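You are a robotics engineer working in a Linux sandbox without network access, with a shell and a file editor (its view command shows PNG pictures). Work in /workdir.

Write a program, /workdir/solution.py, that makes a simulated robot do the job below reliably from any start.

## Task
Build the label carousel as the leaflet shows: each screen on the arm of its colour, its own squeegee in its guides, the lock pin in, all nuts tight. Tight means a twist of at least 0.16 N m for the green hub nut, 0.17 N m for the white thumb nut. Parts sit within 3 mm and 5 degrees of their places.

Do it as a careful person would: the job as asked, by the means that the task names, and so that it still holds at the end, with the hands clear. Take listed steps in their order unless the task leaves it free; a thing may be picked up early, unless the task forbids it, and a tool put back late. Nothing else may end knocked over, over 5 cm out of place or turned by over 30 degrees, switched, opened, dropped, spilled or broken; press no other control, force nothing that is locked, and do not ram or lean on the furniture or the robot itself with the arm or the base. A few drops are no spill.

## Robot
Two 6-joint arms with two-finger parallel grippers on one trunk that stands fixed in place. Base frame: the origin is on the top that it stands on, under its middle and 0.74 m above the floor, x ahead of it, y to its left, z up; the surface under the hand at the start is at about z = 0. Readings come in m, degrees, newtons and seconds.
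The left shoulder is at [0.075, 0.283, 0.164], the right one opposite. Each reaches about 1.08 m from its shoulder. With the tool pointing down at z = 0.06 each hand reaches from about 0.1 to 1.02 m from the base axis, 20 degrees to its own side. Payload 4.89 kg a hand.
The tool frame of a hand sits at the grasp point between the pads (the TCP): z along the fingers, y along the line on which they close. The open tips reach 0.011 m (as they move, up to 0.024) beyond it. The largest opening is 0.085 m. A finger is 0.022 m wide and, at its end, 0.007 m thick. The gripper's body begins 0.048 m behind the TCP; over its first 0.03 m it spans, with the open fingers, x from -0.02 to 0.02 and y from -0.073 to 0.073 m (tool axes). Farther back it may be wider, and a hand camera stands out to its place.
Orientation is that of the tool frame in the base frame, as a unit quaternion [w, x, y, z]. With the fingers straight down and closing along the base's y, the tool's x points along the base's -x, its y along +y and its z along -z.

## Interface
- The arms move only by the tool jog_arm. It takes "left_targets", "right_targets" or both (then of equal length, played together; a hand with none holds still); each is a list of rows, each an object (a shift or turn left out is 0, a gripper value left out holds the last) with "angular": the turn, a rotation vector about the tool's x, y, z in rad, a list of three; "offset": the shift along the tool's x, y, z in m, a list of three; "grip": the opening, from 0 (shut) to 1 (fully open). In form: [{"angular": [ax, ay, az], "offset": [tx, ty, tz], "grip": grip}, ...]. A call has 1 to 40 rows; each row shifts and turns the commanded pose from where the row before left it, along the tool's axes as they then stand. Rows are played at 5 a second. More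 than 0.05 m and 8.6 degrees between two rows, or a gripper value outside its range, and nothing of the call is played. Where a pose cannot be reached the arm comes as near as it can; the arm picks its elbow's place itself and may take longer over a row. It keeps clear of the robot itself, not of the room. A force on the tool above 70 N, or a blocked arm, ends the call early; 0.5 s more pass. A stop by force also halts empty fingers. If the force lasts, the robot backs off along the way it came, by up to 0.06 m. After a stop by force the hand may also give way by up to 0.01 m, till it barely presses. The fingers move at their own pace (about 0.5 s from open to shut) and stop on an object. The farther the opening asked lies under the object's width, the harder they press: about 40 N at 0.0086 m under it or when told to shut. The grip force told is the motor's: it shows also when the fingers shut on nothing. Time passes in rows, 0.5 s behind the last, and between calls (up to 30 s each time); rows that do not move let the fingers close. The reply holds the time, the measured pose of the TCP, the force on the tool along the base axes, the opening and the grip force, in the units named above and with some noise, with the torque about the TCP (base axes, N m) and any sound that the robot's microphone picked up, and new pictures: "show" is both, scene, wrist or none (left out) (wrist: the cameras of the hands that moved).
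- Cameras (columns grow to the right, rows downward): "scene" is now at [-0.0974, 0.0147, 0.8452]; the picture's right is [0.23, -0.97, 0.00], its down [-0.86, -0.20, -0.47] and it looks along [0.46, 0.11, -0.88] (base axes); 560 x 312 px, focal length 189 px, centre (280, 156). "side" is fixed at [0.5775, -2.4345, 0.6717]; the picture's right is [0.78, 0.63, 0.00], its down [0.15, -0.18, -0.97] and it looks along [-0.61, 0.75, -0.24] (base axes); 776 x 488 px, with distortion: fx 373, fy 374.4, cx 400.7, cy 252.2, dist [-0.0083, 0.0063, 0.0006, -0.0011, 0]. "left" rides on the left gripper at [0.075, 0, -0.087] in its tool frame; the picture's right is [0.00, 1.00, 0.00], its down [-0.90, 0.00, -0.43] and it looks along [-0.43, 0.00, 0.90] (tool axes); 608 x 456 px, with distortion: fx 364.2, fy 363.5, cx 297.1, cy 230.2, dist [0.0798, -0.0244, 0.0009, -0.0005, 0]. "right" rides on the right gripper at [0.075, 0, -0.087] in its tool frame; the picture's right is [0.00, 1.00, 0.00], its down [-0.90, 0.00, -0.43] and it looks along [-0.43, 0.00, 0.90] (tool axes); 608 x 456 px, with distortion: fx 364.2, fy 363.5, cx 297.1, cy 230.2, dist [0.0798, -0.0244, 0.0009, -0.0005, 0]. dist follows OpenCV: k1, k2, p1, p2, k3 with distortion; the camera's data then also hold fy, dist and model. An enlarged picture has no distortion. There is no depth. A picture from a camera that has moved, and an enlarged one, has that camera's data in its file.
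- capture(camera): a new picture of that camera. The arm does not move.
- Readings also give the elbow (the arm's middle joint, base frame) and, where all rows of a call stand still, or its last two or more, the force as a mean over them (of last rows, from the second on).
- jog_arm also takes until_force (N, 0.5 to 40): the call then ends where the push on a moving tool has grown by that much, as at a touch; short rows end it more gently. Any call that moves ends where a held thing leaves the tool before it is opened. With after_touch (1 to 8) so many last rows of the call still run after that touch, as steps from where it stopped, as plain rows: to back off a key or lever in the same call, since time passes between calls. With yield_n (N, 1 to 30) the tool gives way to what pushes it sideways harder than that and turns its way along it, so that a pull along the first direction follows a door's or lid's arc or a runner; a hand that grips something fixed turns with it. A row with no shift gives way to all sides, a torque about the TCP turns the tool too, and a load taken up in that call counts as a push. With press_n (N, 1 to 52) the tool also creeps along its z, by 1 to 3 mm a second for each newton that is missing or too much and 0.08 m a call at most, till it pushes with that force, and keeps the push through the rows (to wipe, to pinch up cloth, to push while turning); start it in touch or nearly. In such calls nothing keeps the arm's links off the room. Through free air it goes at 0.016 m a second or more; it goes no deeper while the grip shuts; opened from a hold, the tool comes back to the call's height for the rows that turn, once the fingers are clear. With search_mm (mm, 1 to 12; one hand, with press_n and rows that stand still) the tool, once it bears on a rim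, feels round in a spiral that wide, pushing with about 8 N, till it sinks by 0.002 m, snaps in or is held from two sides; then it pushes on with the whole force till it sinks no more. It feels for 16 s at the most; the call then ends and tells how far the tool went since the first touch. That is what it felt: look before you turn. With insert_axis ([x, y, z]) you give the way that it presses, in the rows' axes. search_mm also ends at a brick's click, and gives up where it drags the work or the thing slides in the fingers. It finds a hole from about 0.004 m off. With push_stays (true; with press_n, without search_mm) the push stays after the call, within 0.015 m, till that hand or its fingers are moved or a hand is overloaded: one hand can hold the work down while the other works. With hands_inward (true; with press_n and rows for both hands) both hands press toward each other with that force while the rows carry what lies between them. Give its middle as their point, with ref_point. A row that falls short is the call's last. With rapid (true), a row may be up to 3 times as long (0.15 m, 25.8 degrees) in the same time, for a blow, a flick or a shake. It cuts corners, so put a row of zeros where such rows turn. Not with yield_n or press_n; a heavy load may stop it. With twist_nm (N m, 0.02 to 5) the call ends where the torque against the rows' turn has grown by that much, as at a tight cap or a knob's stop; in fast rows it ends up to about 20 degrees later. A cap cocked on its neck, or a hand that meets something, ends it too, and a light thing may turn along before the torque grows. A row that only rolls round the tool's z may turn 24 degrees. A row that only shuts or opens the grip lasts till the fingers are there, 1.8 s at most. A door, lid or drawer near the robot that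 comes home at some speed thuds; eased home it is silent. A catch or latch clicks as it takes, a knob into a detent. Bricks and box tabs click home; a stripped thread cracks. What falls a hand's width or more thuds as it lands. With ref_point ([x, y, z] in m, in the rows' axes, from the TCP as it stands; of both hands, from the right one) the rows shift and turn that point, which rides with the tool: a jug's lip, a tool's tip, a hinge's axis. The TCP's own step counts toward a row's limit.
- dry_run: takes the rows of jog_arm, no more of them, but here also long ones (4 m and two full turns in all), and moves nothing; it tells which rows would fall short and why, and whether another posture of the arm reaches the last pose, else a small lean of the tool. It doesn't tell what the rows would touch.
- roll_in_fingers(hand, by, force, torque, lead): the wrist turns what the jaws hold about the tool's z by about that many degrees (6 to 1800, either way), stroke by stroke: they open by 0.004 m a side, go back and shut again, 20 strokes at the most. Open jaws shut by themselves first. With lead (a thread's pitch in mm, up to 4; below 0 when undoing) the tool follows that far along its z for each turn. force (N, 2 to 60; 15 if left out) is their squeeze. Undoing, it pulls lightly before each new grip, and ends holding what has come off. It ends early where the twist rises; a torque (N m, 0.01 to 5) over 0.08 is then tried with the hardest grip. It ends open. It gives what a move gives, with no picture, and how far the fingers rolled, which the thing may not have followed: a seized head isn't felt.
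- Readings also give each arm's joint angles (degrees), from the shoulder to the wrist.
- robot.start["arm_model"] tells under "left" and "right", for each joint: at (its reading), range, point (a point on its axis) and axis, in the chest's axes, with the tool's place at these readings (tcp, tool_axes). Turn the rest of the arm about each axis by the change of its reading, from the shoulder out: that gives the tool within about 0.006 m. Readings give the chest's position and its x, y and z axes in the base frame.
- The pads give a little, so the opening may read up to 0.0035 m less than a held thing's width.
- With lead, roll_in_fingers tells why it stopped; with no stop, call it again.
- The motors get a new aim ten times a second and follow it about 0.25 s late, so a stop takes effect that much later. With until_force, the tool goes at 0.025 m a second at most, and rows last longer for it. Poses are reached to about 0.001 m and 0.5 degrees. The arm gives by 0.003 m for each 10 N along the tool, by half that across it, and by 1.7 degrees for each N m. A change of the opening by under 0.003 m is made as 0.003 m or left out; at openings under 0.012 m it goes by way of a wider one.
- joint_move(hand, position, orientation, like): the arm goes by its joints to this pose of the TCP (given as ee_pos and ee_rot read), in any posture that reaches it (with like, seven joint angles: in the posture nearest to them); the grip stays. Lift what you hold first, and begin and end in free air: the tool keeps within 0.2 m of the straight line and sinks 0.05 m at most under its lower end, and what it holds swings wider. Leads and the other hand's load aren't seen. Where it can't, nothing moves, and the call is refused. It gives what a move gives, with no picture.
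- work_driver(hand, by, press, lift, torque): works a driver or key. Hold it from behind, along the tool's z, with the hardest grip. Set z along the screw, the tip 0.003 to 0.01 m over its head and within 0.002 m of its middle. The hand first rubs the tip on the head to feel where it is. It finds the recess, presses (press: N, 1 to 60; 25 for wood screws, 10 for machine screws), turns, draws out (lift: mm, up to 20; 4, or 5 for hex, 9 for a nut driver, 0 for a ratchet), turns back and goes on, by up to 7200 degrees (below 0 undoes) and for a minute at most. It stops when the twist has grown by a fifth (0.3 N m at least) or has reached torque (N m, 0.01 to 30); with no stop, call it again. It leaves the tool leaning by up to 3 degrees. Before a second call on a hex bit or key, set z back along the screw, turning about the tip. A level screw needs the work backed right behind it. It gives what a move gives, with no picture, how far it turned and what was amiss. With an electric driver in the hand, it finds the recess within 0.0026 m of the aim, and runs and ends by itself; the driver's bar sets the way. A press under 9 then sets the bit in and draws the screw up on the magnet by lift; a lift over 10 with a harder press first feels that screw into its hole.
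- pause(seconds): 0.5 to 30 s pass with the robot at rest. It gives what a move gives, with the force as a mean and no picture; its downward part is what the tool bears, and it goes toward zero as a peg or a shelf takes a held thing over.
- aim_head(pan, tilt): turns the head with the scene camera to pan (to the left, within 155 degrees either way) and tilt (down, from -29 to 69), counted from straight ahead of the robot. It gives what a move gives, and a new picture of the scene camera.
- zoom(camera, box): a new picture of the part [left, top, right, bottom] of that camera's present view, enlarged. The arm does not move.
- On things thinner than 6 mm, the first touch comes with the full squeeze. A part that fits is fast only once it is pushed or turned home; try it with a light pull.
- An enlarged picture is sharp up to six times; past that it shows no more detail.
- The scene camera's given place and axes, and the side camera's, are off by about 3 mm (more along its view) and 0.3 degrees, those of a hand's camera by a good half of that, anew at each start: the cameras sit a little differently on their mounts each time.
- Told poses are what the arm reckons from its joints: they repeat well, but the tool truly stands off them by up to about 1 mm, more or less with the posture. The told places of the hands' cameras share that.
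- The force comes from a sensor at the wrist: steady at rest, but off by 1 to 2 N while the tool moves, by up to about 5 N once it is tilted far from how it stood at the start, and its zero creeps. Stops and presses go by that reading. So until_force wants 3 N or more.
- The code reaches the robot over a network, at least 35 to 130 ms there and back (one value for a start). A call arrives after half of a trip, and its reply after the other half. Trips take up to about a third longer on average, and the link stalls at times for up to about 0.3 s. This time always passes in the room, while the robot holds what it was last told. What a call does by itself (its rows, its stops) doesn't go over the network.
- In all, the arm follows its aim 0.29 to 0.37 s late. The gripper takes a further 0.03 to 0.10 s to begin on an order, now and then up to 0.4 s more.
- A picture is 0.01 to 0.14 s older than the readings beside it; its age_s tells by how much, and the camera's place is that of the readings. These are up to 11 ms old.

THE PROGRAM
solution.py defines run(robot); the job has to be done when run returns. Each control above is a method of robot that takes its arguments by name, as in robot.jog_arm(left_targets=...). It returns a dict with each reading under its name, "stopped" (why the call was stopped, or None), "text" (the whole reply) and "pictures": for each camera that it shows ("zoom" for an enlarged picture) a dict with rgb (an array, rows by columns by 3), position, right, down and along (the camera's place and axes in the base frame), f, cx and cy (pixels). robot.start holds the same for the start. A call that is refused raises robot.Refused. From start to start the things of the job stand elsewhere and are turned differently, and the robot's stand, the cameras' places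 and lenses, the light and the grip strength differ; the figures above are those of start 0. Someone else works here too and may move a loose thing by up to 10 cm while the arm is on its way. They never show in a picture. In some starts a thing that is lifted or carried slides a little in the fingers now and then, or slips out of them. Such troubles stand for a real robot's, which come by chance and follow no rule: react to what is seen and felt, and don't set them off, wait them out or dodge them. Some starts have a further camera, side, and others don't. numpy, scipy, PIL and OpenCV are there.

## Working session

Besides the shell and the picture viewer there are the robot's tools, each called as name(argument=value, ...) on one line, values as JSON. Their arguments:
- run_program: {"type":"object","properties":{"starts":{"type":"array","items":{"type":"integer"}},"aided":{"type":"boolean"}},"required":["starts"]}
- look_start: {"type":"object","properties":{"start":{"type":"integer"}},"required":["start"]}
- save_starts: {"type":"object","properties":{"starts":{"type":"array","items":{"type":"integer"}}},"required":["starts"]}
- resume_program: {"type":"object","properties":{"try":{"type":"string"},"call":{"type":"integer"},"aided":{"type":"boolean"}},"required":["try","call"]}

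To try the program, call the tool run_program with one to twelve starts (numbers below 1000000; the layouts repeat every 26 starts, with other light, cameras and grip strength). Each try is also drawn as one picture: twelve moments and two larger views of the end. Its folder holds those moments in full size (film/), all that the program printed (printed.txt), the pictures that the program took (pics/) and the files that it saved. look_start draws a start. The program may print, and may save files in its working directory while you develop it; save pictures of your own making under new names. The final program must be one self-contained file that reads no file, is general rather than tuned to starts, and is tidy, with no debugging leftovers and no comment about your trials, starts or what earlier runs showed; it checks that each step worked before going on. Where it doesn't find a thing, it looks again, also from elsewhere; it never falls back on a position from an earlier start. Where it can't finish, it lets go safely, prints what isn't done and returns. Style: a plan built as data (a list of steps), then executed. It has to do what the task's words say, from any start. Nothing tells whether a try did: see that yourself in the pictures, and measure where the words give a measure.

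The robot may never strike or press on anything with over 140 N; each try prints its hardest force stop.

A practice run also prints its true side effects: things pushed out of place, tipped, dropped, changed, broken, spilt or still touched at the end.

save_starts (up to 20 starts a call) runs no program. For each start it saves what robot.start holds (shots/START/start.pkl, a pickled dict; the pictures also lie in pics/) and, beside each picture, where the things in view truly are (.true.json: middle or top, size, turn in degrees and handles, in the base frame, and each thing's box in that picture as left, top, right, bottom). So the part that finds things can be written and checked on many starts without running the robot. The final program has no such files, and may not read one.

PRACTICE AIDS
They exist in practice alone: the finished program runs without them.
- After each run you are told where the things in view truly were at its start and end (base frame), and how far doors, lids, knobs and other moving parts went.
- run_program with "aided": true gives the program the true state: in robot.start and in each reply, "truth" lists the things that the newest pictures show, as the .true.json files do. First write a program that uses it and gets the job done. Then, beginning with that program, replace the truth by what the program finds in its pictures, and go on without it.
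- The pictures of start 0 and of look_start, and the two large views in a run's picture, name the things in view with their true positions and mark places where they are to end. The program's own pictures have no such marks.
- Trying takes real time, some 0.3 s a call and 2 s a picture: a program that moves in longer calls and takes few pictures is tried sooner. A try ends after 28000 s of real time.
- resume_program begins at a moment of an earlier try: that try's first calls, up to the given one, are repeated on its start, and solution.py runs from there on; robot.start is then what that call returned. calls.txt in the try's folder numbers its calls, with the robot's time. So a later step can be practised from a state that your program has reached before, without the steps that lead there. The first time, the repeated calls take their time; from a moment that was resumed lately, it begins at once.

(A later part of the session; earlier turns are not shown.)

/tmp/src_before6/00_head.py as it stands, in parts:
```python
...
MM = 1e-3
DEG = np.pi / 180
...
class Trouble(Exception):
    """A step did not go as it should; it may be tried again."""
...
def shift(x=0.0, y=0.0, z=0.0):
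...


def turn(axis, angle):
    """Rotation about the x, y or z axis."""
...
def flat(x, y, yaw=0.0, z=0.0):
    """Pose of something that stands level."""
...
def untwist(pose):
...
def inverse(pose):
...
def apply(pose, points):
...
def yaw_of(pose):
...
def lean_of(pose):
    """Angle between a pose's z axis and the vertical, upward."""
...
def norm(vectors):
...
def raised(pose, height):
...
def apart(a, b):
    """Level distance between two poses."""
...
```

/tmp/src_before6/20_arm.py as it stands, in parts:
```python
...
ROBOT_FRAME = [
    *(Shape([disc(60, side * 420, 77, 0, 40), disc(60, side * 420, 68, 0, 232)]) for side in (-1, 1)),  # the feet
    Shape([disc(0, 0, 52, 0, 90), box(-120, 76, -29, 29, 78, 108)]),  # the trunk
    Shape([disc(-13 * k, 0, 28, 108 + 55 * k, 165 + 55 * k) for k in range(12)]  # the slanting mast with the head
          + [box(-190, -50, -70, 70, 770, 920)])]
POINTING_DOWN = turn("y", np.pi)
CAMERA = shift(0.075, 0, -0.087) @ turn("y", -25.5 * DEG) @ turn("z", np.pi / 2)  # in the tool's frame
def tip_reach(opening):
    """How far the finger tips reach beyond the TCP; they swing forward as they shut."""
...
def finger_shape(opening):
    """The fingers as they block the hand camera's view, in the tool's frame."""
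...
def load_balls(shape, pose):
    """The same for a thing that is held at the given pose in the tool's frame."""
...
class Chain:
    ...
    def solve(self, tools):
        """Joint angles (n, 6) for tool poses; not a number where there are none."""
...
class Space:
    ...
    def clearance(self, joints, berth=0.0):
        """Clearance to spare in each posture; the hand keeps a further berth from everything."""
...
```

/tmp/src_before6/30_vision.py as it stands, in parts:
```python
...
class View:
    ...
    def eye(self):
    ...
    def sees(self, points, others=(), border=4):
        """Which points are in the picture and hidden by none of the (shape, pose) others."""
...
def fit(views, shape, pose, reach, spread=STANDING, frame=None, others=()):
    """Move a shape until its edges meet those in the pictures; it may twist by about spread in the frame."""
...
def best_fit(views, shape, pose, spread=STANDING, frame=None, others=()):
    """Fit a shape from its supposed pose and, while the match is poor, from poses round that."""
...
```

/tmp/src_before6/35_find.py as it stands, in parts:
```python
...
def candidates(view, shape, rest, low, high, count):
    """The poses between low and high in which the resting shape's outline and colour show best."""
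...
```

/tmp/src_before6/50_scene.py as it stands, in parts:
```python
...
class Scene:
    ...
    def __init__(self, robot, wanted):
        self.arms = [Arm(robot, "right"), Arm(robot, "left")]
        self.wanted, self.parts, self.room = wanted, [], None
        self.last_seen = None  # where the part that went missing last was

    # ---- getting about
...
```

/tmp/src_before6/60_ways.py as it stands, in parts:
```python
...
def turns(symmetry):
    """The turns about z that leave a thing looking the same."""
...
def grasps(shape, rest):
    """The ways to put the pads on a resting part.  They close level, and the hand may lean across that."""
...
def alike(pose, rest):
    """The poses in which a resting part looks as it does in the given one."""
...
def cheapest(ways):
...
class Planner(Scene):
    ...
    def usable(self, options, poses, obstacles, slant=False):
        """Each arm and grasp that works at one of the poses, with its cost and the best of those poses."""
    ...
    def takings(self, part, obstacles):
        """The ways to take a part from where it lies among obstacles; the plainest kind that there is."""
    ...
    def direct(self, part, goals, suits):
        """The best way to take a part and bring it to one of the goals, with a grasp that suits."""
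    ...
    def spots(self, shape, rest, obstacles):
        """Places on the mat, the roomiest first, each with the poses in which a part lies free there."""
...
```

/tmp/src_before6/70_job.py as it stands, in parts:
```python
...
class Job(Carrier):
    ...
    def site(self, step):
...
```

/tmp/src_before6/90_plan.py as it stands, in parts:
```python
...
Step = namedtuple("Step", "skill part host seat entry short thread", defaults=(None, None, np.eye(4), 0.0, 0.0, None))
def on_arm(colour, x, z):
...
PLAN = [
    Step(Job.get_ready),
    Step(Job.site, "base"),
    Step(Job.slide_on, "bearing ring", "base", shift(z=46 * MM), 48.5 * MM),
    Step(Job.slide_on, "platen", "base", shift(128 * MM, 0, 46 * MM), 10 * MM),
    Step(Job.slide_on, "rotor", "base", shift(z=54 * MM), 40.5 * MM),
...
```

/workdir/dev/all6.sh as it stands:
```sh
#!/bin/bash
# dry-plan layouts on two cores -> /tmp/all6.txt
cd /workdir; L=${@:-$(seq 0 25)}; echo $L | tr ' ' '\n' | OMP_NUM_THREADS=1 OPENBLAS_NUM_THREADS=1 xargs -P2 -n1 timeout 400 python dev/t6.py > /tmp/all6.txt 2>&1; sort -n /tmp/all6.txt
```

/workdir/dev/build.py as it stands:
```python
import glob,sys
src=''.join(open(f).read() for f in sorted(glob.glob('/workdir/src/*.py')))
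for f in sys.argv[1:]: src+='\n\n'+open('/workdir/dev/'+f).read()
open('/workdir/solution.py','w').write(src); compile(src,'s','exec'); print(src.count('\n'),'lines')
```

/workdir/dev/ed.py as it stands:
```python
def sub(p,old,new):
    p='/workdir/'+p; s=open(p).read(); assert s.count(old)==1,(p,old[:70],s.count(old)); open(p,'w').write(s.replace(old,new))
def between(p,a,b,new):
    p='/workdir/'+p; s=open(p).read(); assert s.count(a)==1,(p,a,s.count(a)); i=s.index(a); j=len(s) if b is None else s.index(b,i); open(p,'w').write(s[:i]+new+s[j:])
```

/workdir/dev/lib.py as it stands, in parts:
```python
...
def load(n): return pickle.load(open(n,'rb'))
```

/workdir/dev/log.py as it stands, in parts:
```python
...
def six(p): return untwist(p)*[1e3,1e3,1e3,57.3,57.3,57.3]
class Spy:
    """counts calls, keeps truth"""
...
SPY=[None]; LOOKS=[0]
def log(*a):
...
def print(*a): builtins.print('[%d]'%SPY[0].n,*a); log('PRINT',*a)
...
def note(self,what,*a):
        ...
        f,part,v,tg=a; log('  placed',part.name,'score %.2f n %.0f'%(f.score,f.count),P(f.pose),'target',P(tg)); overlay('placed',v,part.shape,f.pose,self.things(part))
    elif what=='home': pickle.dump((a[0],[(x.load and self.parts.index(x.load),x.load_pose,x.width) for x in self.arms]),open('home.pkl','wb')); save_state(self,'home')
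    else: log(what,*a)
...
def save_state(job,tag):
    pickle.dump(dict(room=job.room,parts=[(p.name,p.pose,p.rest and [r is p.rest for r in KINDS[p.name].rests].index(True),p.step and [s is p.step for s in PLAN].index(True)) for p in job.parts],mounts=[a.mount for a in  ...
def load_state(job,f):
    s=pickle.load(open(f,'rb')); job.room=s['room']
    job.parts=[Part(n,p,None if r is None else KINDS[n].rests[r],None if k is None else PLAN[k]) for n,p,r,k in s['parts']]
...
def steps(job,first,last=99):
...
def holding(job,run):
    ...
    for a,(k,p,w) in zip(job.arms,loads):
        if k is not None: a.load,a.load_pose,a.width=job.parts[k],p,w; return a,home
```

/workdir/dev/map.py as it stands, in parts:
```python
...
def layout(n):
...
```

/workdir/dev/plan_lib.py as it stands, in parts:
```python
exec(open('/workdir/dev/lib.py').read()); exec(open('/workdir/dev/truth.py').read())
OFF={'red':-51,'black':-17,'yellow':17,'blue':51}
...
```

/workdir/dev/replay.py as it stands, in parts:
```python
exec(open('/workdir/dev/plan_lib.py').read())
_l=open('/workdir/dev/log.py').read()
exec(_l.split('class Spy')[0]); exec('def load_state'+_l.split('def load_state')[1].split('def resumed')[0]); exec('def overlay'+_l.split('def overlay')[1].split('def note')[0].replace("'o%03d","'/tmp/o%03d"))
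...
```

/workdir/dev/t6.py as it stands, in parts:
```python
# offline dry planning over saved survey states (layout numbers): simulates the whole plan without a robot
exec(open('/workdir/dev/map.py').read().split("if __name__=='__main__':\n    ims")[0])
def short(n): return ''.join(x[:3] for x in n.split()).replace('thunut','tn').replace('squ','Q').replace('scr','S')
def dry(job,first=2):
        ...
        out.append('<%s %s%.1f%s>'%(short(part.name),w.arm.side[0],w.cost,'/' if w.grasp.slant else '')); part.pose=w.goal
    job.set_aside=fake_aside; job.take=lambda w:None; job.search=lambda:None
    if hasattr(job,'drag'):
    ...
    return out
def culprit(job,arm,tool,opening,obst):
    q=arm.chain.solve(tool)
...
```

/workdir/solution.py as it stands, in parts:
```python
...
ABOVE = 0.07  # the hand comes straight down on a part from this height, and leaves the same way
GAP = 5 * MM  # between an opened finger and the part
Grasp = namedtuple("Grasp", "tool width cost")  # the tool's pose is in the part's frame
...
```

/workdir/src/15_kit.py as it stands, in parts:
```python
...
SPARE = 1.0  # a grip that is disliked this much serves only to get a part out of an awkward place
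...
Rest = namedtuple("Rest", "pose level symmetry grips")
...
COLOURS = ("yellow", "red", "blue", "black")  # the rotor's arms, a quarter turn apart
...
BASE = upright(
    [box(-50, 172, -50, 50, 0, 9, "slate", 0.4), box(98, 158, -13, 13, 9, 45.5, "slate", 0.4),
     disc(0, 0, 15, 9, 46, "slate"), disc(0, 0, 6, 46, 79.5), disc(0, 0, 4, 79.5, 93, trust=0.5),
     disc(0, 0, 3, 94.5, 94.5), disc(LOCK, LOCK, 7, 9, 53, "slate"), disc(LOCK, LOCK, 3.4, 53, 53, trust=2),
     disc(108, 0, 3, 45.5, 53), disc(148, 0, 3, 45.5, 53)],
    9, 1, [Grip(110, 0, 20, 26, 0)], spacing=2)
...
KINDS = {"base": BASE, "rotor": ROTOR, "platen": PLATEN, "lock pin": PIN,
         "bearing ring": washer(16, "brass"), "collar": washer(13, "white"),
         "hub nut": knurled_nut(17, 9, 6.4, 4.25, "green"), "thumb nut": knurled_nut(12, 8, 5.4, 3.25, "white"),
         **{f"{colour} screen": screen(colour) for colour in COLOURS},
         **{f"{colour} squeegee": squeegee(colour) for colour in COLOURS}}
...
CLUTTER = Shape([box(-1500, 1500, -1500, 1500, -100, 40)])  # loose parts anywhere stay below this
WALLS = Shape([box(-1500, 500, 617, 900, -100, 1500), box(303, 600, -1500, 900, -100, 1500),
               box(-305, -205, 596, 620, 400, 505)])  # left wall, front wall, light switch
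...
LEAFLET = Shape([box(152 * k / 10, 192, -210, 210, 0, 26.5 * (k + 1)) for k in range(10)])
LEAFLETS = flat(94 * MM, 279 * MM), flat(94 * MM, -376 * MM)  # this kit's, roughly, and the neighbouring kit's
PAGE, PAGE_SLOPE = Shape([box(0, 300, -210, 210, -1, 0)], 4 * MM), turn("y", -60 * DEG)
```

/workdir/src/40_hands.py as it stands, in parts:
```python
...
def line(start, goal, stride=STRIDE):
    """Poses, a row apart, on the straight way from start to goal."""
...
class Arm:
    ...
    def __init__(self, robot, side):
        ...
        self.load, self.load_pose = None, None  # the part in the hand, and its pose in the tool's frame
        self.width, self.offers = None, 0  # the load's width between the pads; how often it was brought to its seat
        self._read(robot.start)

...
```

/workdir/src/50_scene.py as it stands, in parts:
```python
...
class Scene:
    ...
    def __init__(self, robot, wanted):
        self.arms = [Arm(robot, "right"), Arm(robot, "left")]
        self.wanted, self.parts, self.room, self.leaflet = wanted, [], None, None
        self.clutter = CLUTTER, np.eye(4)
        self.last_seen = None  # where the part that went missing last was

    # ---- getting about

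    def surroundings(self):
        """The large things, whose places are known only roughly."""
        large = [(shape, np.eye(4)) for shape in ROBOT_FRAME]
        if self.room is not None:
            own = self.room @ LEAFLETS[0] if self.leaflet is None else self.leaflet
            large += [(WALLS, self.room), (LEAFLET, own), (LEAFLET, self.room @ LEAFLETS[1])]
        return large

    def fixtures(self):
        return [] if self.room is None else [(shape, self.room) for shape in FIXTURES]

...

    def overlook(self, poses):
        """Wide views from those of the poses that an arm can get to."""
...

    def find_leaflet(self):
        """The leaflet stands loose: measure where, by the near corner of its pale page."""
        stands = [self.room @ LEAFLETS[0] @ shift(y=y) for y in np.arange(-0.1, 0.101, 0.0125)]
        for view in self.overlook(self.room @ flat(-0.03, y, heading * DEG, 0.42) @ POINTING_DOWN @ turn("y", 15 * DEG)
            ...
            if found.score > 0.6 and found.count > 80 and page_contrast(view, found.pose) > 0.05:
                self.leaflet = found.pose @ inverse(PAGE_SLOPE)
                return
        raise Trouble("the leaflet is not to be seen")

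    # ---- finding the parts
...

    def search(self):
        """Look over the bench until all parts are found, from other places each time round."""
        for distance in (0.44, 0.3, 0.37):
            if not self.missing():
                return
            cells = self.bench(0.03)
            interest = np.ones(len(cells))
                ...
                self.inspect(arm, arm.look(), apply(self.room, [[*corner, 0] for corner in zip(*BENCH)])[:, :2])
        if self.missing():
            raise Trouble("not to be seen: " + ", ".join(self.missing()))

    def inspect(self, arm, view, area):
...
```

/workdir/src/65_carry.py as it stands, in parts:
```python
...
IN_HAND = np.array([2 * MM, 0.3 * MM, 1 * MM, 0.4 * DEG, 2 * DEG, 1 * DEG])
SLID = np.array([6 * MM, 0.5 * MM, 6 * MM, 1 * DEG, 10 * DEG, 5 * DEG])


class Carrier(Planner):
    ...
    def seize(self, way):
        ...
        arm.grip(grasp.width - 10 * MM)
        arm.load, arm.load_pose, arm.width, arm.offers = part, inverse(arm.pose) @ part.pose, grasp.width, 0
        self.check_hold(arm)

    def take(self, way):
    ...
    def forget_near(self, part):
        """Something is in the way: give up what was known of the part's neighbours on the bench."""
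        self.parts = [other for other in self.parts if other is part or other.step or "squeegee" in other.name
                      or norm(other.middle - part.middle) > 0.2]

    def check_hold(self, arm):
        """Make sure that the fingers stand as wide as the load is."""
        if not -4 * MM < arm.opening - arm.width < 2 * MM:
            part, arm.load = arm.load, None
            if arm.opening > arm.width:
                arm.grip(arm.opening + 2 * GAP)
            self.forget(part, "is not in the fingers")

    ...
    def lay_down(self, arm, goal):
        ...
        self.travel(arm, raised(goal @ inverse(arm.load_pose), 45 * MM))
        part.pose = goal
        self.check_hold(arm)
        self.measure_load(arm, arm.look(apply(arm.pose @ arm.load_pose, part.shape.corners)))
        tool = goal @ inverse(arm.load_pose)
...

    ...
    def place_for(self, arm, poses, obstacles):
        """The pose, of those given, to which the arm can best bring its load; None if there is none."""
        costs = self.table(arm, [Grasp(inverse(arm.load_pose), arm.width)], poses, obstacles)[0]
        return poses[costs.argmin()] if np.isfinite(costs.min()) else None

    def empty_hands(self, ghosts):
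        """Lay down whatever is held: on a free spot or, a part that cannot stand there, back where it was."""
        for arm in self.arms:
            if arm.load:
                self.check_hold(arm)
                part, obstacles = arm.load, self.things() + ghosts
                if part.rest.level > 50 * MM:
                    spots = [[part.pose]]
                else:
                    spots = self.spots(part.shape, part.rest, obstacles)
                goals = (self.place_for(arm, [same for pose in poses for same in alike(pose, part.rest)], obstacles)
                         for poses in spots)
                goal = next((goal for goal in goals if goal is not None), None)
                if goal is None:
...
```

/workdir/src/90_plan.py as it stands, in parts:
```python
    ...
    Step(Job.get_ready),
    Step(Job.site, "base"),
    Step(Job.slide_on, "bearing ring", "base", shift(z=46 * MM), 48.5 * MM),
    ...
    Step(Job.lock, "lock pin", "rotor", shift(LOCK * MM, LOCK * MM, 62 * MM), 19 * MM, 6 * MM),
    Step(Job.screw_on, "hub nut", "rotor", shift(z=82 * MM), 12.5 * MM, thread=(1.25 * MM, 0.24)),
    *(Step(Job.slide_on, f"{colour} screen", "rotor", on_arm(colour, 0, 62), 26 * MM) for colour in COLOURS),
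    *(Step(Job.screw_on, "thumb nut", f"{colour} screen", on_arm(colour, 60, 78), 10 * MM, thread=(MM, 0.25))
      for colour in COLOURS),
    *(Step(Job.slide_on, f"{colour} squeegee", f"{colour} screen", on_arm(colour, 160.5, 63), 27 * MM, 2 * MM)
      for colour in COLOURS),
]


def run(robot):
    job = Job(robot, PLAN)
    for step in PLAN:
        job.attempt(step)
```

```bash
cd /workdir && cat > /tmp/e3.py <<'E'
exec(open('/workdir/dev/ed.py').read())
import re
C='src/65_carry.py'
sub('src/40_hands.py','''        self.width, self.offers = None, 0  # the load's width between the pads; how often it was brought to its seat
''','''        self.grasp, self.offers = None, 0  # how the load was taken; how often it may still be brought to its seat
''')
sub(C,'''        arm.load, arm.load_pose, arm.width, arm.offers = part, inverse(arm.pose) @ part.pose, grasp.width, 0
''','''        arm.load, arm.load_pose, arm.grasp, arm.offers = part, inverse(arm.pose) @ part.pose, grasp, 0
''')
sub(C,'[Grasp(inverse(arm.load_pose), arm.width)]','[arm.grasp]')
s=open('/workdir/'+C).read().replace('arm.width','arm.grasp.width'); open('/workdir/'+C,'w').write(s)
between(C,'    def empty_hands',None,'''    def empty_hands(self, ghosts):
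        """Lay down whatever is held: on a free spot or, a part that cannot stand there, back where it was."""
        for arm in self.arms:
            if arm.load:
                self.check_hold(arm)
                part, obstacles = arm.load, self.things() + ghosts
                goals = (self.place_for(arm, [same for pose in poses for same in alike(pose, part.rest)], obstacles)
                         for poses in self.spots(part.shape, part.rest, obstacles))
                goal = part.pose if part.rest.level > 50 * MM else next((g for g in goals if g is not None), None)
                if goal is None:
                    raise Trouble(f"there is no place to lay the {part.name} down")
                self.lay_down(arm, goal)
''')
S='src/50_scene.py'
sub(S,'''        self.last_seen = None  # where the part that went missing last was
''','''        self.last_seen = None  # where the part that went missing last was
        self.unseen = Counter()  # the parts that the last search did not turn up
''')
sub(S,'''    def search(self):
        """Look over the bench until all parts are found, from other places each time round."""
        for distance in (0.44, 0.3, 0.37):
            if not self.missing():
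                return
''','''    def at_hand(self, step):
        return [part for part in self.parts if part.name == step.part and (not part.step or part.step is step)]

    def search(self, step):
        """Look over the bench for the missing parts, from other places each time round; the step needs its own."""
        if self.at_hand(step) and not self.missing() - self.unseen:
            return
        for distance in (0.44, 0.3, 0.37):
            if not self.missing():
                break
''')
sub(S,'''        if self.missing():
            raise Trouble("not to be seen: " + ", ".join(self.missing()))
''','''        self.unseen = self.missing()
        if not self.at_hand(step):
            raise Trouble(f"the {step.part} is not to be seen")
''')
between(S,'    def overlook(self','    def find_leaflet','''    def overlook(self, poses, points=None):
        """Views from those of the poses that an arm can get to."""
        for pose in poses:
            for arm in sorted(self.arms, key=self.parked)[:1 if any(arm.load for arm in self.arms) else 2]:
                if self.space(arm, self.things() + [self.clutter]).clearance(arm.chain.solve(pose), BERTH)[0] > 0:
                    self.travel(arm, pose)
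                    yield arm.look(points)
                    break

''')
open('/workdir/src/70_job.py','w').write('''

# ---------------------------------------------------------------- making way for the carousel

def level(pose):
    return flat(pose[0, 3], pose[1, 3], yaw_of(pose), pose[2, 3])


def usual_grasp(grasp):
    return grasp.cost < SPARE


def upright_grasp(grasp):
    return usual_grasp(grasp) and grasp.tool[2, 2] < -0.999


def suiting(step):
    """The test for a grasp with which a step's part can be mounted."""
    return upright_grasp if step.thread else usual_grasp


class Site(Carrier):
    """Knows where the parts belong, and keeps the way there free."""

    def __init__(self, robot, plan):
        super().__init__(robot, Counter(step.part for step in plan if step.part))
        self.plan = [step for step in plan if step.host]
        self.first_site, self.next_site = None, None  # where the base was found, and where it is about to go

    def part(self, name):
        return next(part for part in self.parts if part.name == name)

    def loose(self):
        return [part for part in self.parts if not part.step]

    def mounted(self):
        return [part for part in self.parts if part.step]

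    def remaining(self):
        return [step for step in self.plan if not any(step is part.step for part in self.parts)]

    def target(self, step):
        """Where a step's part belongs, by what is known of the part that it goes on."""
        host = next((part for part in self.mounted() if part.name == step.host), self.part("base"))
        pose, seat = host.pose if self.next_site is None else self.next_site, inverse(host.step.seat) @ step.seat
        x, y, _ = apply(pose, seat[:3, 3] * [1, 1, 0.5])
        return flat(x, y, yaw_of(pose @ seat), step.seat[2, 3])

    def goals(self, step):
        """The poses in which a step's part may be let go."""
        return [raised(self.target(step), step.short) @ spin for spin in turns(KINDS[step.part].symmetry)]

    def ghosts(self):
        """The parts that are still to be mounted, where they will be."""
        if not self.mounted():
            return []
        base = [] if self.next_site is None else [(BASE.shape, self.next_site)]
        return base + [(KINDS[step.part].shape, self.target(step)) for step in self.remaining()]

    # ---- moving loose parts out of the way

    def move_away(self, part):
        """Lay a loose part down where it is in nobody's way and can be taken for its own step."""
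        step = next(step for step in self.remaining() if step.part == part.name)
        self.set_aside(part, self.goals(step), suiting(step), self.ghosts())

    def uncover(self, part):
        """Where a loose part cannot be taken for its neighbours, move one of those away."""
        if self.takings(part, self.things(part)):
            return
        others = [other for other in self.loose() if other is not part and other.rest.level < TALL]
        for other in sorted(others, key=lambda other: distances([(other.shape, other.pose)], part.middle))[:4]:
            if self.takings(part, self.things(part, other)) and self.takings(other, self.things(other)):
                return self.move_away(other)

    def make_room(self, step):
        """Move away the loose parts that could no longer be taken after a step."""
        ghost = [(KINDS[step.part].shape, self.target(step))]
        for part in self.loose():
            if part.name != step.part and part.rest.level < TALL and distances(ghost, part.middle) < 0.2:
                staying = self.things(*self.loose())
                if not self.takings(part, staying + ghost) and self.takings(part, staying):
                    self.uncover(part)
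                    self.move_away(part)

    # ---- where the base should stand

    def leeway(self, site):
        """How far the finished carousel keeps from what is fixed, with its base at a site."""
        parts = [(BASE.shape, site)] + [(KINDS[step.part].shape, site @ step.seat) for step in self.plan]
        points = np.vstack([load_balls(shape, pose)[:, :3] for shape, pose in parts if shape.radius > 0.035])
        return distances(self.surroundings() + self.fixtures(), points).min()

    def hardship(self, site):
        """How awkward the worst step is with the base at a site; infinite if the carousel cannot be built."""
        built, worst = self.fixtures() + [(BASE.shape, site)], 0.0 if self.leeway(site) > 4 * MM else np.inf
        for step in itertools.takewhile(lambda _: worst < np.inf, self.plan):
            kind, seat = KINDS[step.part], site @ step.seat
            options = list(filter(suiting(step), grasps(kind.shape, kind.rests[0])))
            ways = self.usable(options, [raised(seat, step.short) @ spin for spin in turns(kind.symmetry)], built)
            worst = max(worst, min((way[0] for way in ways), default=np.inf))
            built.append((kind.shape, seat))
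        return worst

    def better_site(self):
        """The best site for the base, of those that are as near as can be to where it was found."""
        middle = shift(*BASE.shape.middle)
        for distance, angle in ((0.043, 22), (0.08, 45), (0.13, 45)):
            sites = [self.first_site @ middle @ turn("z", bearing) @ shift(share * distance)
                     @ turn("z", swing * angle * DEG - bearing) @ inverse(middle)
                     for bearing in np.arange(16) * np.pi / 8 for share in (0.6, 1) for swing in np.linspace(-1, 1, 7)]
            roomy = sorted(sites, key=lambda site: 0.02 * abs(yaw_of(inverse(self.first_site) @ site))
                           - min(self.leeway(site), 0.035))[:10]
            hardships = [self.hardship(site) for site in roomy]
            if min(hardships) < np.inf:
                return roomy[int(np.argmin(hardships))]
        raise Trouble("there is no site with room for the carousel")

    def drag(self, base, site):
        """Slide the base over the bench by its block, after clearing its way."""
        self.next_site = site
        track = [(base.shape, pose) for pose in line(base.pose, site, 10 * MM)]
        for part in self.loose():
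            if distances(track, load_balls(part.shape, part.pose)[:, :3]).min() < 12 * MM:
                self.uncover(part)
                self.move_away(part)
        self.next_site = None
        way = self.direct(base, [site], usual_grasp)
        if way is None:
            raise Trouble("the base cannot be reached")
        self.seize(way)
        way.arm.feel(site @ inverse(way.arm.load_pose), 4 * MM, 40)
        self.let_go(way.arm)
        self.remeasure(way.arm, base)

    # ---- keeping track of the carousel

    def move_carousel(self, motion):
        for part in self.mounted():
            part.pose = motion @ part.pose

    def find_carousel(self):
        """Look from high above for the carousel, by its uppermost large part."""
        large = [part for part in self.mounted() if part.shape.radius > 0.07]
        key = max(large, key=lambda part: part.step.seat[2, 3])
        rest = Rest(shift(z=key.step.seat[2, 3]), key.step.seat[2, 3] + key.rest.level, 1, [])
        self.clutter = CLUTTER, shift(z=0.085)
        for view in self.overlook(aimed(key.middle, 0.45, heading * DEG, 20 * DEG) for heading in range(-135, 181, 45)):
            for pose in candidates(view, key.shape, rest, key.middle[:2] - 0.15, key.middle[:2] + 0.15, 8):
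                found = fit([view], key.shape, pose, 3 * MM)
                if convincing(view, key.shape, found):
                    self.move_carousel(flat(*found.pose[:2, 3], yaw_of(found.pose), key.pose[2, 3])
                                       @ inverse(level(key.pose)))
                    self.clutter = CLUTTER, np.eye(4)
                    return


# ---------------------------------------------------------------- putting parts on the carousel

HOVER = 12 * MM  # a part waits this far above the first thing that it can touch
SEATED = np.array([3 * MM, 3 * MM, 0.5 * MM, 0.8 * DEG, 0.8 * DEG, 4 * DEG])
PLACED = np.array([3 * MM, 3 * MM, 4 * MM, 2 * DEG, 2 * DEG, 5 * DEG])


class Job(Site):
    """The skills that the plan's steps name."""

    # ---- what all mounting has in common

    def astray(self, step):
        """The parts that an earlier try has left on a step's seat."""
        middle = apply(self.target(step), KINDS[step.part].shape.middle)
        return [part for part in self.at_hand(step) if norm(part.middle - middle) < 0.03]

    def fetch(self, step):
        """Get a step's part into a hand, with a grasp that will also do for mounting it; tell which arm."""
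        for arm in self.arms:
            if arm.load and arm.offers > 0:
                return arm
        self.empty_hands(self.ghosts())
        self.search(step)
        self.make_room(step)
        for _ in range(3):
            parts = self.astray(step) or self.at_hand(step)
            way = cheapest(filter(None, (self.direct(part, self.goals(step), suiting(step)) for part in parts)))
            if way:
                self.note("way", way)
                self.take(way)
                way.arm.offers = 2
                return way.arm
            part = max(parts, key=lambda part: bool(self.takings(part, self.things(part))))
            if part.rest.level > TALL:
                break
            self.uncover(part)
            self.move_away(part)
        raise Trouble(f"the {step.part} cannot be brought to its place")

    def measure_host(self, host, views, seat):
        found = best_fit(views, host.shape, host.pose, SEATED, shift(*seat), self.things(host))
        self.note("host", found, host, views)
        if found.score < 0.6:
            self.find_carousel()
            raise Trouble(f"the {host.name} is not where it was")
        if host.name == "base":
            self.move_carousel(flat(*found.pose[:2, 3], yaw_of(found.pose), host.pose[2, 3]) @ inverse(level(host.pose)))
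        elif host.name == "rotor":
            self.move_carousel(shift(*(found.pose - host.pose)[:2, 3]))
        host.pose = found.pose

    def line_up(self, arm, step):
        """Hover over the seat, measure the host and the load, and tell the tool's pose when the part is home."""
        part, host, goal = arm.load, self.part(step.host), self.place_for(arm, self.goals(step), self.things())
        arm.offers = 0 if goal is None else arm.offers - 1
        if goal is None:
            raise Trouble(f"the {part.name} cannot be mounted as it is held")
        spin = inverse(raised(self.target(step), step.short)) @ goal
        hover = raised(self.target(step) @ spin @ inverse(arm.load_pose), step.entry + HOVER)
        seat = apply(goal, part.shape.middle * [0.4, 1, 0])
        outlook, views = self.outlook(arm, hover, host, seat), []
        self.travel(arm, outlook)
        self.check_hold(arm, seat)
        if apart(outlook, hover) > MM:
            views.append(arm.look(around(seat, 0.06)))
            views[0].blockers.append((part.shape, arm.pose @ arm.load_pose))
            arm.glide(hover)
            self.check_hold(arm, seat)
        views.append(arm.look(np.vstack([around(seat, 0.03), apply(arm.pose @ arm.load_pose, part.shape.corners)])))
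        if not self.measure_load(arm, views[-1]):
            arm.offers = 0
            raise Trouble(f"the {part.name} has slid too far in the fingers")
        self.measure_host(host, views, seat)
        home = self.target(step) @ spin @ inverse(arm.load_pose)
        arm.settle(raised(home, step.entry + 3 * MM))
        return home

    def lower(self, arm, home, aim, enough):
        """Lower the load toward a height over home; where it catches higher than enough, let it find its way."""
        for coaxing in ({"yield_n": 2}, {"search_mm": 3}, {"yield_n": 2}, None):
            arm.feel(raised(arm.pose, home[2, 3] + aim - arm.pose[2, 3]), 3 * MM, 5)
            self.note("lower", arm, home)
            self.check_hold(arm)
            if arm.pose[2, 3] - home[2, 3] < enough:
                return
            if coaxing:
                arm.press(8, 3, **coaxing)
        arm.glide(raised(arm.pose, ABOVE), 10 * MM)
        raise Trouble(f"the {arm.load.name} does not go down")

    def push_home(self, part, step):
        """Press a part into its seat with the tips of the shut fingers; tell which arm did it."""
        tips = Grasp(shift(z=part.shape.high[2] + tip_reach(0)) @ POINTING_DOWN, 0)
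        seated = raised(level(part.pose), step.seat[2, 3] - part.pose[2, 3])
        choices = self.usable([tips], [seated @ spin for spin in turns(0)], self.things(part))
        if not choices:
            raise Trouble(f"the {part.name} cannot be reached")
        _, arm, _, pose = min(choices, key=lambda choice: choice[0] + 0.5 * self.parked(choice[1]))
        tool = pose @ tips.tool
        self.spread(arm, 0)
        self.travel(arm, raised(tool, 18 * MM))
        arm.feel(tool, 3 * MM, 5)
        for force in (15, 30, 40, 50):
            arm.press(force, 6)
            self.note("lower", arm, tool)
            if arm.pose[2, 3] - tool[2, 3] < 0.6 * MM and force > 15:
                break
        arm.glide(raised(tool, ABOVE))
        arm.grip(40 * MM)
        return arm

    def run_down(self, arm, seat, pitch):
        """Turn the held nut nearly down its stud, in long strokes of the wrist; the fingers end open round it."""
        rolls, width, nut = np.arange(-165, 166, 10) * DEG, arm.grasp.width, arm.pose @ arm.load_pose
        postures = np.c_[np.tile(arm.joints[:5], (len(rolls), 1)), rolls]
        askew = untwist(arm.load_pose @ arm.grasp.tool)
        arm.load, askew = None, norm(askew[:2]) > 1.5 * MM or norm(askew[3:5]) > 2.5 * DEG
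        blocked = self.space(arm, [], width + 2 * GAP).clearance(postures) <= 0
        first = max(rolls[blocked & (rolls < arm.joints[5])] + 10 * DEG, default=rolls[0])
        last = min(rolls[blocked & (rolls > arm.joints[5])] - 10 * DEG, default=rolls[-1])
        travel = nut[2, 3] - seat[2, 3] - 0.9 * MM
        while True:
            angle = 0 if askew else np.clip(last - arm.joints[5], 0, travel / pitch * 2 * np.pi)
            stopped = arm.spin(angle, pitch, twist_nm=0.12)
            self.note("spin", angle / DEG, stopped, arm.moment, arm.force)
            travel, askew = travel - pitch * angle / (2 * np.pi), False
            arm.grip(width + 2 * GAP)
            done = stopped or travel < 0.1 * pitch
            over = flat(*seat[:2, 3], 0, seat[2, 3] + travel + 0.9 * MM + arm.grasp.tool[2, 3])
            if lean_of(arm.pose @ POINTING_DOWN) > DEG:
                arm.glide(over @ turn("z", yaw_of(arm.pose) + np.pi) @ POINTING_DOWN, 5 * MM)
            arm.spin(((first + last) / 2 if done else first) - arm.joints[5])
            arm.glide(over @ turn("z", yaw_of(arm.pose) + np.pi) @ POINTING_DOWN)
            if done:
                return
            arm.grip(width - 6 * MM)

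    def tighten(self, arm, pitch, torque):
        """Roll the nut between the open fingers until it resists with the torque; tell whether it did."""
        return any("torque asked" in (arm.roll(720, lead=pitch / MM, torque=torque)["stopped"] or "") for _ in range(3))

    def confirm(self, arm, part, step):
        """Look at a part that has been let go, and count it as mounted if it is in its place."""
        target, others, body, seen = self.target(step), self.things(part), part.shape.solids[0].centre, False
        part.pose = supposed = raised(part.pose, target[2, 3] - part.pose[2, 3])
        elsewhere = (aimed(part.middle, 0.25, yaw_of(arm.pose) + k * 70 * DEG, 12 * DEG) for k in range(5))
        for view in itertools.chain([arm.look(part.outline)], itertools.islice(self.overlook(elsewhere, part.outline), 2)):
            found = best_fit([view], part.shape, supposed, PLACED, others=others)
            self.note("placed", found, part, view, target)
            if found.score > 0.6 and found.count > 20:
                seen, part.pose, off = True, found.pose, apply(found.pose, body) - apply(target, body)
                if norm(off[:2]) < 4.5 * MM and abs(off[2]) < 3 * MM and lean_of(found.pose) < 6.5 * DEG:
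                    part.pose, part.step = raised(found.pose, -off[2]), step
                    return
        if not seen:
            self.forget(part, "is not on the carousel")
        raise Trouble(f"the {part.name} does not sit in its place")

    # ---- the skills

    def get_ready(self, step):
        """Find the way about the room, and check both cameras."""
        if self.room is None:
            self.find_room()
        for arm in self.arms:
            if arm.mount is None:
                self.calibrate(arm)
        self.find_leaflet()

    def set_up(self, step):
        """Leave the base where it stands or, if the carousel cannot be built there, slide it a little."""
        self.next_site = None
        self.empty_hands(self.ghosts())
        self.search(step)
        base = self.part("base")
        base.step = step
        if self.first_site is None:
            self.first_site = level(base.pose)
        if self.hardship(level(base.pose)) == np.inf:
            self.drag(base, self.better_site())
            if self.hardship(level(base.pose)) == np.inf:
                raise Trouble("there is not yet room round the base")

    def slide_on(self, step):
        arm = self.fetch(step)
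        part, home = arm.load, self.line_up(arm, step)
        self.lower(arm, home, step.short or -2 * MM, step.short + 1.8 * MM)
        self.let_go(arm)
        self.confirm(arm, part, step)

    def lock(self, step):
        """Put the pin through the rotor, draw the rotor round by it until it is over the tube, and press it in."""
        if not self.astray(step):
            arm, rotor, base = self.fetch(step), self.part("rotor"), self.part("base")
            pin, home = arm.load, self.line_up(arm, step)
            self.lower(arm, home, 12 * MM, 14 * MM)
            swing = level(rotor.pose) @ turn("z", yaw_of(base.pose) - yaw_of(rotor.pose)) @ inverse(level(rotor.pose))
            arm.glide(shift(*(swing @ home - home)[:3, 3]) @ arm.pose, MM)
            rotor.pose = swing @ rotor.pose
            self.lower(arm, home, step.short, 8.3 * MM)
            self.let_go(arm)
            pin.pose = raised(self.target(step), step.short)
        pin = self.astray(step)[0]
        self.confirm(self.push_home(pin, step), pin, step)

    def screw_on(self, step):
        """Start a nut on its stud, run it down and tighten it."""
        arm, (pitch, torque) = self.fetch(step), step.thread
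        nut, home = arm.load, self.line_up(arm, step)
        self.lower(arm, home, step.entry - 7 * MM, step.entry - 2 * MM)
        nut.pose = seat = self.target(step)
        self.run_down(arm, seat, pitch)
        tight = self.tighten(arm, pitch, torque)
        arm.glide(raised(arm.pose, ABOVE), 20 * MM)
        if not tight:
            raise Trouble(f"the {nut.name} does not become tight")
        self.confirm(arm, nut, step)
        host = self.part(step.host)
        host.pose = seat @ inverse(step.seat) @ host.step.seat  # the nut has drawn it level

    def withdraw(self, step):
        """Leave nothing in the hands, and take both arms away."""
        self.empty_hands([])
        for arm in sorted(self.arms, key=self.parked):
            self.park(arm)

    def attempt(self, step):
        """Carry out a step, and try it again where it goes wrong; tell whether it is done."""
        for _ in range(TRIES):
            try:
                step.skill(self, step)
                return True
            except (Trouble, self.arms[0].robot.Refused) as trouble:
                print(f"{describe(step)}: {trouble}")
        return False

    def note(self, *a):
        pass
''')
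sub(C,'''    def check_hold(self, arm):
        """Make sure that the fingers stand as wide as the load is."""
        if not -4 * MM < arm.opening - arm.grasp.width < 2 * MM:
            part, arm.load = arm.load, None
''','''    def check_hold(self, arm):
        """Make sure that the fingers stand as wide as the load is."""
        if not -4 * MM < arm.opening - arm.grasp.width < 2 * MM:
            part, arm.load = arm.load, None
            part.pose = arm.pose @ arm.load_pose
''')
sub(C,'part.rest.level > 50 * MM','part.rest.level > TALL')
sub(C,'''        part.pose = goal
        self.check_hold(arm)
        self.measure_load''','''        self.check_hold(arm)
        self.measure_load''')
sub(C,'''or "squeegee" in other.name
''','''or other.rest.level > TALL
''')
sub(C,'''SLID = ''','''TALL = 50 * MM  # a part that rests this high stands only in its rack
SLID = ''')
sub(C,'''TALL = 50 * MM  # a part that rests this high stands only in its rack
SLID = np.array([6 * MM, 0.5 * MM, 6 * MM, 1 * DEG, 10 * DEG, 5 * DEG])
''','''SLID = np.array([6 * MM, 0.5 * MM, 6 * MM, 1 * DEG, 10 * DEG, 5 * DEG])
TALL = 50 * MM  # a part that rests this high stands only in its rack
''')
s=open('/workdir/src/70_job.py').read().replace('self.check_hold(arm, seat)','self.check_hold(arm)'); open('/workdir/src/70_job.py','w').write(s)
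P='src/90_plan.py'
sub(P,'Step(Job.site, "base")','Step(Job.set_up, "base")')
sub(P,'shift(z=82 * MM), 12.5 * MM','shift(z=82.5 * MM), 12 * MM')
sub(P,'on_arm(colour, 160.5, 63), 27 * MM, 2 * MM)','on_arm(colour, 160.5, 64), 26 * MM, MM)')
between(P,'''      for colour in COLOURS),
]''',None,'''      for colour in COLOURS),
]
LAST = Step(Job.withdraw)
TRIES = 8


def describe(step):
    words = [step.skill.__name__.replace("_", " "), step.part, step.host and f"({step.host})"]
    return " ".join(filter(None, words))


def run(robot):
    job = Job(robot, PLAN)
    undone = list(itertools.dropwhile(job.attempt, PLAN))
    if not job.attempt(LAST):
        undone.append(LAST)
    print("Not done: " + "; ".join(map(describe, undone)) if undone else "The carousel is built.")
''')
E
python /tmp/e3.py && cat > dev/t6.py.new <<'E'
E
rm dev/t6.py.new; python - <<'E'
exec(open('/workdir/dev/ed.py').read())
between('dev/t6.py','    job.set_aside=fake_aside','def culprit','''    job.set_aside=fake_aside; job.search=lambda s:None
    W=[]
    job.take=lambda w:W.append(w)
    def fake_seize(w): out.append('DRAG'+w.arm.side[0]+str(six(inverse(w.part.pose@shift(0.061))@w.goal@shift(0.061)).round()[[0,1,5]])); w.part.pose=w.goal; w.arm.load_pose=np.eye(4)
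    job.seize=fake_seize; job.let_go=lambda a:None; job.remeasure=lambda a,p:0
    for a in job.arms: a.feel=lambda *a:None
    try: job.set_up(PLAN[1]); out.append('h%.2f l%.0f'%(job.hardship(job.part('base').pose),job.leeway(job.part('base').pose)*1e3))
    except Trouble as t: out.append('FAIL site %s'%t); return out
    for step in PLAN[first:]:
        if not any(p.name==step.part for p in job.loose()): continue
        try: job.fetch(step); w=W[-1]
        except Trouble as t: out.append('FAIL %s: %s'%(step.part,t)); break
        if w.cost>1.2: out.append('%s:%s%.1f'%(short(step.part),w.arm.side[0],w.cost))
        w.part.pose=job.target(step); w.part.step=step
        for a in job.arms: a.joints=PARKING[a.side]+(0.3 if a is w.arm else 0)
    return out
''')
sub('dev/log.py',"mounts=[a.mount for a in job.arms])","mounts=[a.mount for a in job.arms],leaflet=job.leaflet,first=job.first_site)")
sub('dev/log.py',"job.room=s['room']","job.room=s['room']; job.leaflet=s.get('leaflet'); job.first_site=s.get('first')")
sub('dev/log.py',"x.load_pose,x.width)","x.load_pose,x.grasp)")
sub('dev/log.py',"a.load_pose,a.width=","a.load_pose,a.grasp=")
E
cat > /tmp/leaf3.py <<'E'
exec(open('/tmp/leaf.py').read().split('ims={}')[0])
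for run in runs:
    n=int(run.split('start')[1])%26
    job=layout(n); vs=[v for k,v in views(run)]
    stands = [job.room @ LEAFLETS[0] @ shift(y=y) for y in np.arange(-0.1, 0.101, 0.0125)]
    for v in vs: v.blockers=[(finger_shape(0.085),v.told@inverse(CAMERA))]
    side=apply(job.room@LEAFLETS[0]@PAGE_SLOPE,[[x,y,0] for x in (0.01,0.05,0.1) for y in (-0.28,-0.21,-0.14)])
    v=max(vs,key=lambda v:v.sees(side).sum())
    fits = [fit([v], PAGE, stand @ PAGE_SLOPE, 12 * MM, LEANING, stand) for stand in stands]
    f = max(fits, key=lambda found: found.count * page_contrast(v, found.pose))
    ok=f.score>0.6 and f.count>60 and page_contrast(v,f.pose)>0.05
    print(n,v.sees(side).sum(),six(inverse(job.room)@f.pose@inverse(PAGE_SLOPE)).round(1)[[0,1,5]],'%.2f %.0f %.2f'%(f.score,f.count,page_contrast(v,f.pose)),ok)
    if ok:
        s=load('/workdir/dev/states/%d.pkl'%n); s['leaflet']=f.pose@inverse(PAGE_SLOPE); pickle.dump(s,open('/workdir/dev/states/%d.pkl'%n,'wb'))
E
python /tmp/leaf3.py
```

```text
1 9 [ 91.5 304.1  -0.7] 0.97 182 0.17 True
13 9 [ 93.2 325.7   1.6] 0.95 169 0.17 True
14 9 [ 94.7 287.1   1.1] 0.96 184 0.18 True
17 7 [ 94.4 280.7  -0.7] 0.87 62 0.16 True
18 5 [ 95.1 295.7   0.9] 0.44 23 0.07 False
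19 9 [ 87.9 243.8  -1.8] 0.44 80 0.06 False
2 9 [ 92.5 268.7   1. ] 0.90 118 0.21 True
4 9 [ 87.9 283.   -0.2] 0.94 147 0.17 True
6 9 [ 88.5 267.   -1.3] 0.97 175 0.18 True
8 5 [ 88.1 272.9   0.8] 0.98 89 0.14 True
3 9 [ 92.5 294.2   1.7] 0.99 147 0.19 True
5 9 [ 90.4 212.2   1.2] 0.95 168 0.19 True
7 9 [ 96.6 280.9  -0.1] 0.98 152 0.23 True
9 9 [ 99.3 279.4   0.2] 0.81 134 0.19 True
10 9 [ 86.1 301.7  -0.2] 0.92 139 0.24 True
11 9 [ 96.3 278.7  -0.3] 0.94 133 0.29 True
12 9 [100.2 262.2  -0.5] 0.95 146 0.17 True
15 9 [ 93.4 279.7   0.2] 0.99 156 0.21 True
16 9 [ 93.5 281.5   0.4] 0.99 153 0.17 True
20 6 [ 98.1 281.7  -0.1] 0.97 122 0.14 True
21 5 [ 90.8 293.4   0.8] 0.97 59 0.13 False
22 9 [ 93.1 257.3   0.5] 0.73 116 0.18 True
23 9 [ 92.1 254.9   0. ] 0.87 140 0.19 True
24 8 [ 99.2 289.4  -0.8] 0.98 135 0.16 True
25 5 [100.5 268.6   1.5] 0.74 42 0.10 False
```

```bash
cd /workdir && python - <<'E'
exec(open('/workdir/dev/ed.py').read())
S='src/50_scene.py'
sub(S,'''        self.wanted, self.parts, self.room, self.leaflet = wanted, [], None, None
''','''        self.wanted, self.parts, self.room = wanted, [], None
        self.leaflets = [LEAFLET_STAND @ shift(-0.01, y) for y in (-0.08, 0.08)]  # until it has been seen
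''')
between(S,'''        large = [(shape, np.eye(4))''','    def fixtures','''        large = [(shape, np.eye(4)) for shape in ROBOT_FRAME]
        if self.room is not None:
            large += [(WALLS, self.room)] + [(LEAFLET, self.room @ at) for at in (*self.leaflets, OTHER_LEAFLET)]
        return large

''')
sub(S,'self.room @ LEAFLETS[0] @ shift(y=y) for','self.room @ LEAFLET_STAND @ shift(y=y) for')
sub(S,'''                self.leaflet = found.pose @ inverse(PAGE_SLOPE)
                return
        raise Trouble("the leaflet is not to be seen")
''','''                self.leaflets = [inverse(self.room) @ found.pose @ inverse(PAGE_SLOPE)]
                return
''')
sub('src/15_kit.py','''LEAFLETS = flat(94 * MM, 279 * MM), flat(94 * MM, -376 * MM)  # this kit's, roughly, and the neighbouring kit's
''','''LEAFLET_STAND, OTHER_LEAFLET = flat(94 * MM, 279 * MM), flat(94 * MM, -376 * MM)  # this kit's one stands loose
''')
sub('dev/log.py',"leaflet=job.leaflet,","leaflets=job.leaflets,")
sub('dev/log.py',"job.leaflet=s.get('leaflet')","job.leaflets=s.get('leaflets',[LEAFLET_STAND])")
exec(open('/workdir/dev/lib.py').read())
for n in range(26):
    f='/workdir/dev/states/%d.pkl'%n; s=load(f)
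    if 'leaflet' in s: s['leaflets']=[inverse(s['room'])@s.pop('leaflet')]
    if n in (18,19): s['leaflets']=[flat(0.095,0.328)]
    pickle.dump(s,open(f,'wb'))
E
dev/all6.sh
```

```text
0 h0.52 l31 <locpin l2.9> locpin:r1.6 16s
1 h0.52 l44 locpin:r2.0 <blaS l1.8/> <tn l1.0/> <tn r0.1> <tn r0.3> 25s
2 h0.57 l43 <locpin l2.7> locpin:r1.8 blaS:l1.5 14s
3 h0.52 l31 <locpin r1.6> locpin:r1.6 <tn l3.6/> 18s
4 h0.52 l19 locpin:r2.2 <tn l1.1/> 16s
5 h0.52 l27 <pla r2.0> <locpin r1.7> locpin:r1.8 <blaS r1.9/> <tn r0.6> 22s
6 <locpin r1.6> <blaS r0.4> <tn r0.0> DRAGr[ 40. -16.  -7.] h0.52 l23 locpin:r1.8 <tn r0.0> 57s
7 h0.52 l27 locpin:l2.6 redS:l1.9 tn:l1.6 <tn r0.7> 19s
8 h0.52 l19 locpin:r2.2 <hubnut r0.1> <tn l1.0> <tn r0.1> 17s
9 h0.52 l29 locpin:r2.0 23s
10 h0.52 l24 locpin:l2.8 <blaS r0.6> <tn r0.2> <tn r0.2> 23s
11 h0.52 l42 locpin:l2.9 <redS l2.5> <blaS r1.2> <tn r0.2> 25s
12 h0.52 l36 <locpin l2.6> locpin:r1.6 <tn r2.7/> 22s
13 <pla r0.1> DRAGr[ 40. -16.  -7.] h0.52 l16 locpin:r1.6 <tn l3.1/> 33s
14 h0.52 l26 <locpin r2.6> locpin:r1.6 <redS r1.4> 17s
15 h0.52 l32 <pla l3.0> <locpin l2.2> locpin:l1.7 <hubnut l0.5> <tn r1.0> 18s
16 h0.52 l27 locpin:l2.0 11s
17 h0.94 l24 <pla r2.1> <locpin l3.6> locpin:r1.8 redS:l1.3 yelQ:r1.5 16s
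18 h0.52 l26 <col r1.0> <locpin l4.6> locpin:r2.0 <blaS r2.1> <tn r0.9> 16s
19 h0.52 l23 <pla l2.4> <locpin r2.8> locpin:r1.8 <hubnut r0.1> blaS:l1.6 <tn r0.9> <tn l3.8/> <tn r0.5> <tn r0.2> 26s
20 h0.52 l26 <locpin l2.4> locpin:l1.8 <tn r1.7> <tn r0.2> 21s
21 h0.65 l43 locpin:l2.9 blaS:l1.3 10s
22 h0.52 l41 <locpin l2.6> locpin:r1.6 redS:r1.3 <blaS l1.8/> <tn r0.5> 21s
23 h0.52 l31 locpin:r2.4 <tn r1.0> 14s
24 h0.52 l36 <pla r1.4> locpin:l1.9 <tn r0.6> 19s
25 h0.52 l33 <locpin l4.0> locpin:r2.0 <bluS l1.5> blaS:l1.4 <tn r1.1> 18s
```

```bash
cd /workdir && cat > dev/r1.py <<'E'
def run(robot):
    robot=SPY[0]=Spy(robot)
    job=Job(robot,PLAN); steps(job,0); job.attempt(LAST); log('END')
E
cat > dev/lint.py <<'E'
# undefined global names, unknown attributes on self, long lines
import ast,builtins,glob,re
src=''.join(open(f).read() for f in sorted(glob.glob('/workdir/src/*.py'))); t=ast.parse(src)
stored={n.id for n in ast.walk(t) if isinstance(n,ast.Name) and isinstance(n.ctx,ast.Store)}|{n.name for n in ast.walk(t) if isinstance(n,(ast.FunctionDef,ast.ClassDef,ast.ExceptHandler))}|{a.arg for a in ast.walk(t) if isinstance(a,ast.arg)}|{(a.asname or a.name) for a in ast.walk(t) if isinstance(a,ast.alias)}
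loaded={n.id for n in ast.walk(t) if isinstance(n,ast.Name) and isinstance(n.ctx,ast.Load)}
print('undefined',loaded-stored-set(dir(builtins)))
attrs={n.attr for n in ast.walk(t) if isinstance(n,ast.Attribute) and isinstance(n.ctx,ast.Store)}|{n.name for n in ast.walk(t) if isinstance(n,ast.FunctionDef)}
used={n.attr for n in ast.walk(t) if isinstance(n,ast.Attribute) and isinstance(n.ctx,ast.Load)}
print('unknown attrs',{(n.value.id,n.attr) for n in ast.walk(t) if isinstance(n,ast.Attribute) and isinstance(n.value,ast.Name) and n.value.id in('self','arm','job') and n.attr not in attrs})
print('unused',{n for n in stored|attrs if n not in loaded|used and not n.startswith('__')})
print('long',[(i+1,len(l)) for i,l in enumerate(src.splitlines()) if len(l)>120])
import symtable
def walk(s,top):
    for y in s.get_symbols():
        if y.is_global() and y.is_referenced() and y.get_name() not in top and not hasattr(builtins,y.get_name()): print('unbound',s.get_name(),y.get_name())
    for c in s.get_children(): walk(c,top)
st=symtable.symtable(src,'s','exec'); walk(st,{y.get_name() for y in st.get_symbols() if y.is_assigned() or y.is_imported() or y.is_namespace()})
E
python dev/lint.py; python dev/build.py log.py r1.py
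```

```text
undefined set()
unknown attrs {('self', 'name')}
2077 lines
Traceback (most recent call last):
  File "/workdir/dev/lint.py", line 10, in <module>
    print('unused',{n for n in stored|attrs if n not in loaded|used and not n.startswith('__')})
                                                                            ^^^^^^^^^^^^
AttributeError: 'NoneType' object has no attribute 'startswith'
```

```bash
cd /workdir && sed -i 's/if n not in loaded|used and/if n and n not in loaded|used and/' dev/lint.py && python dev/lint.py
```

```text
undefined set()
unknown attrs {('self', 'name')}
unused {'ndimage', 'run', '_'}
long [(945, 122), (1751, 121), (1851, 123)]
```

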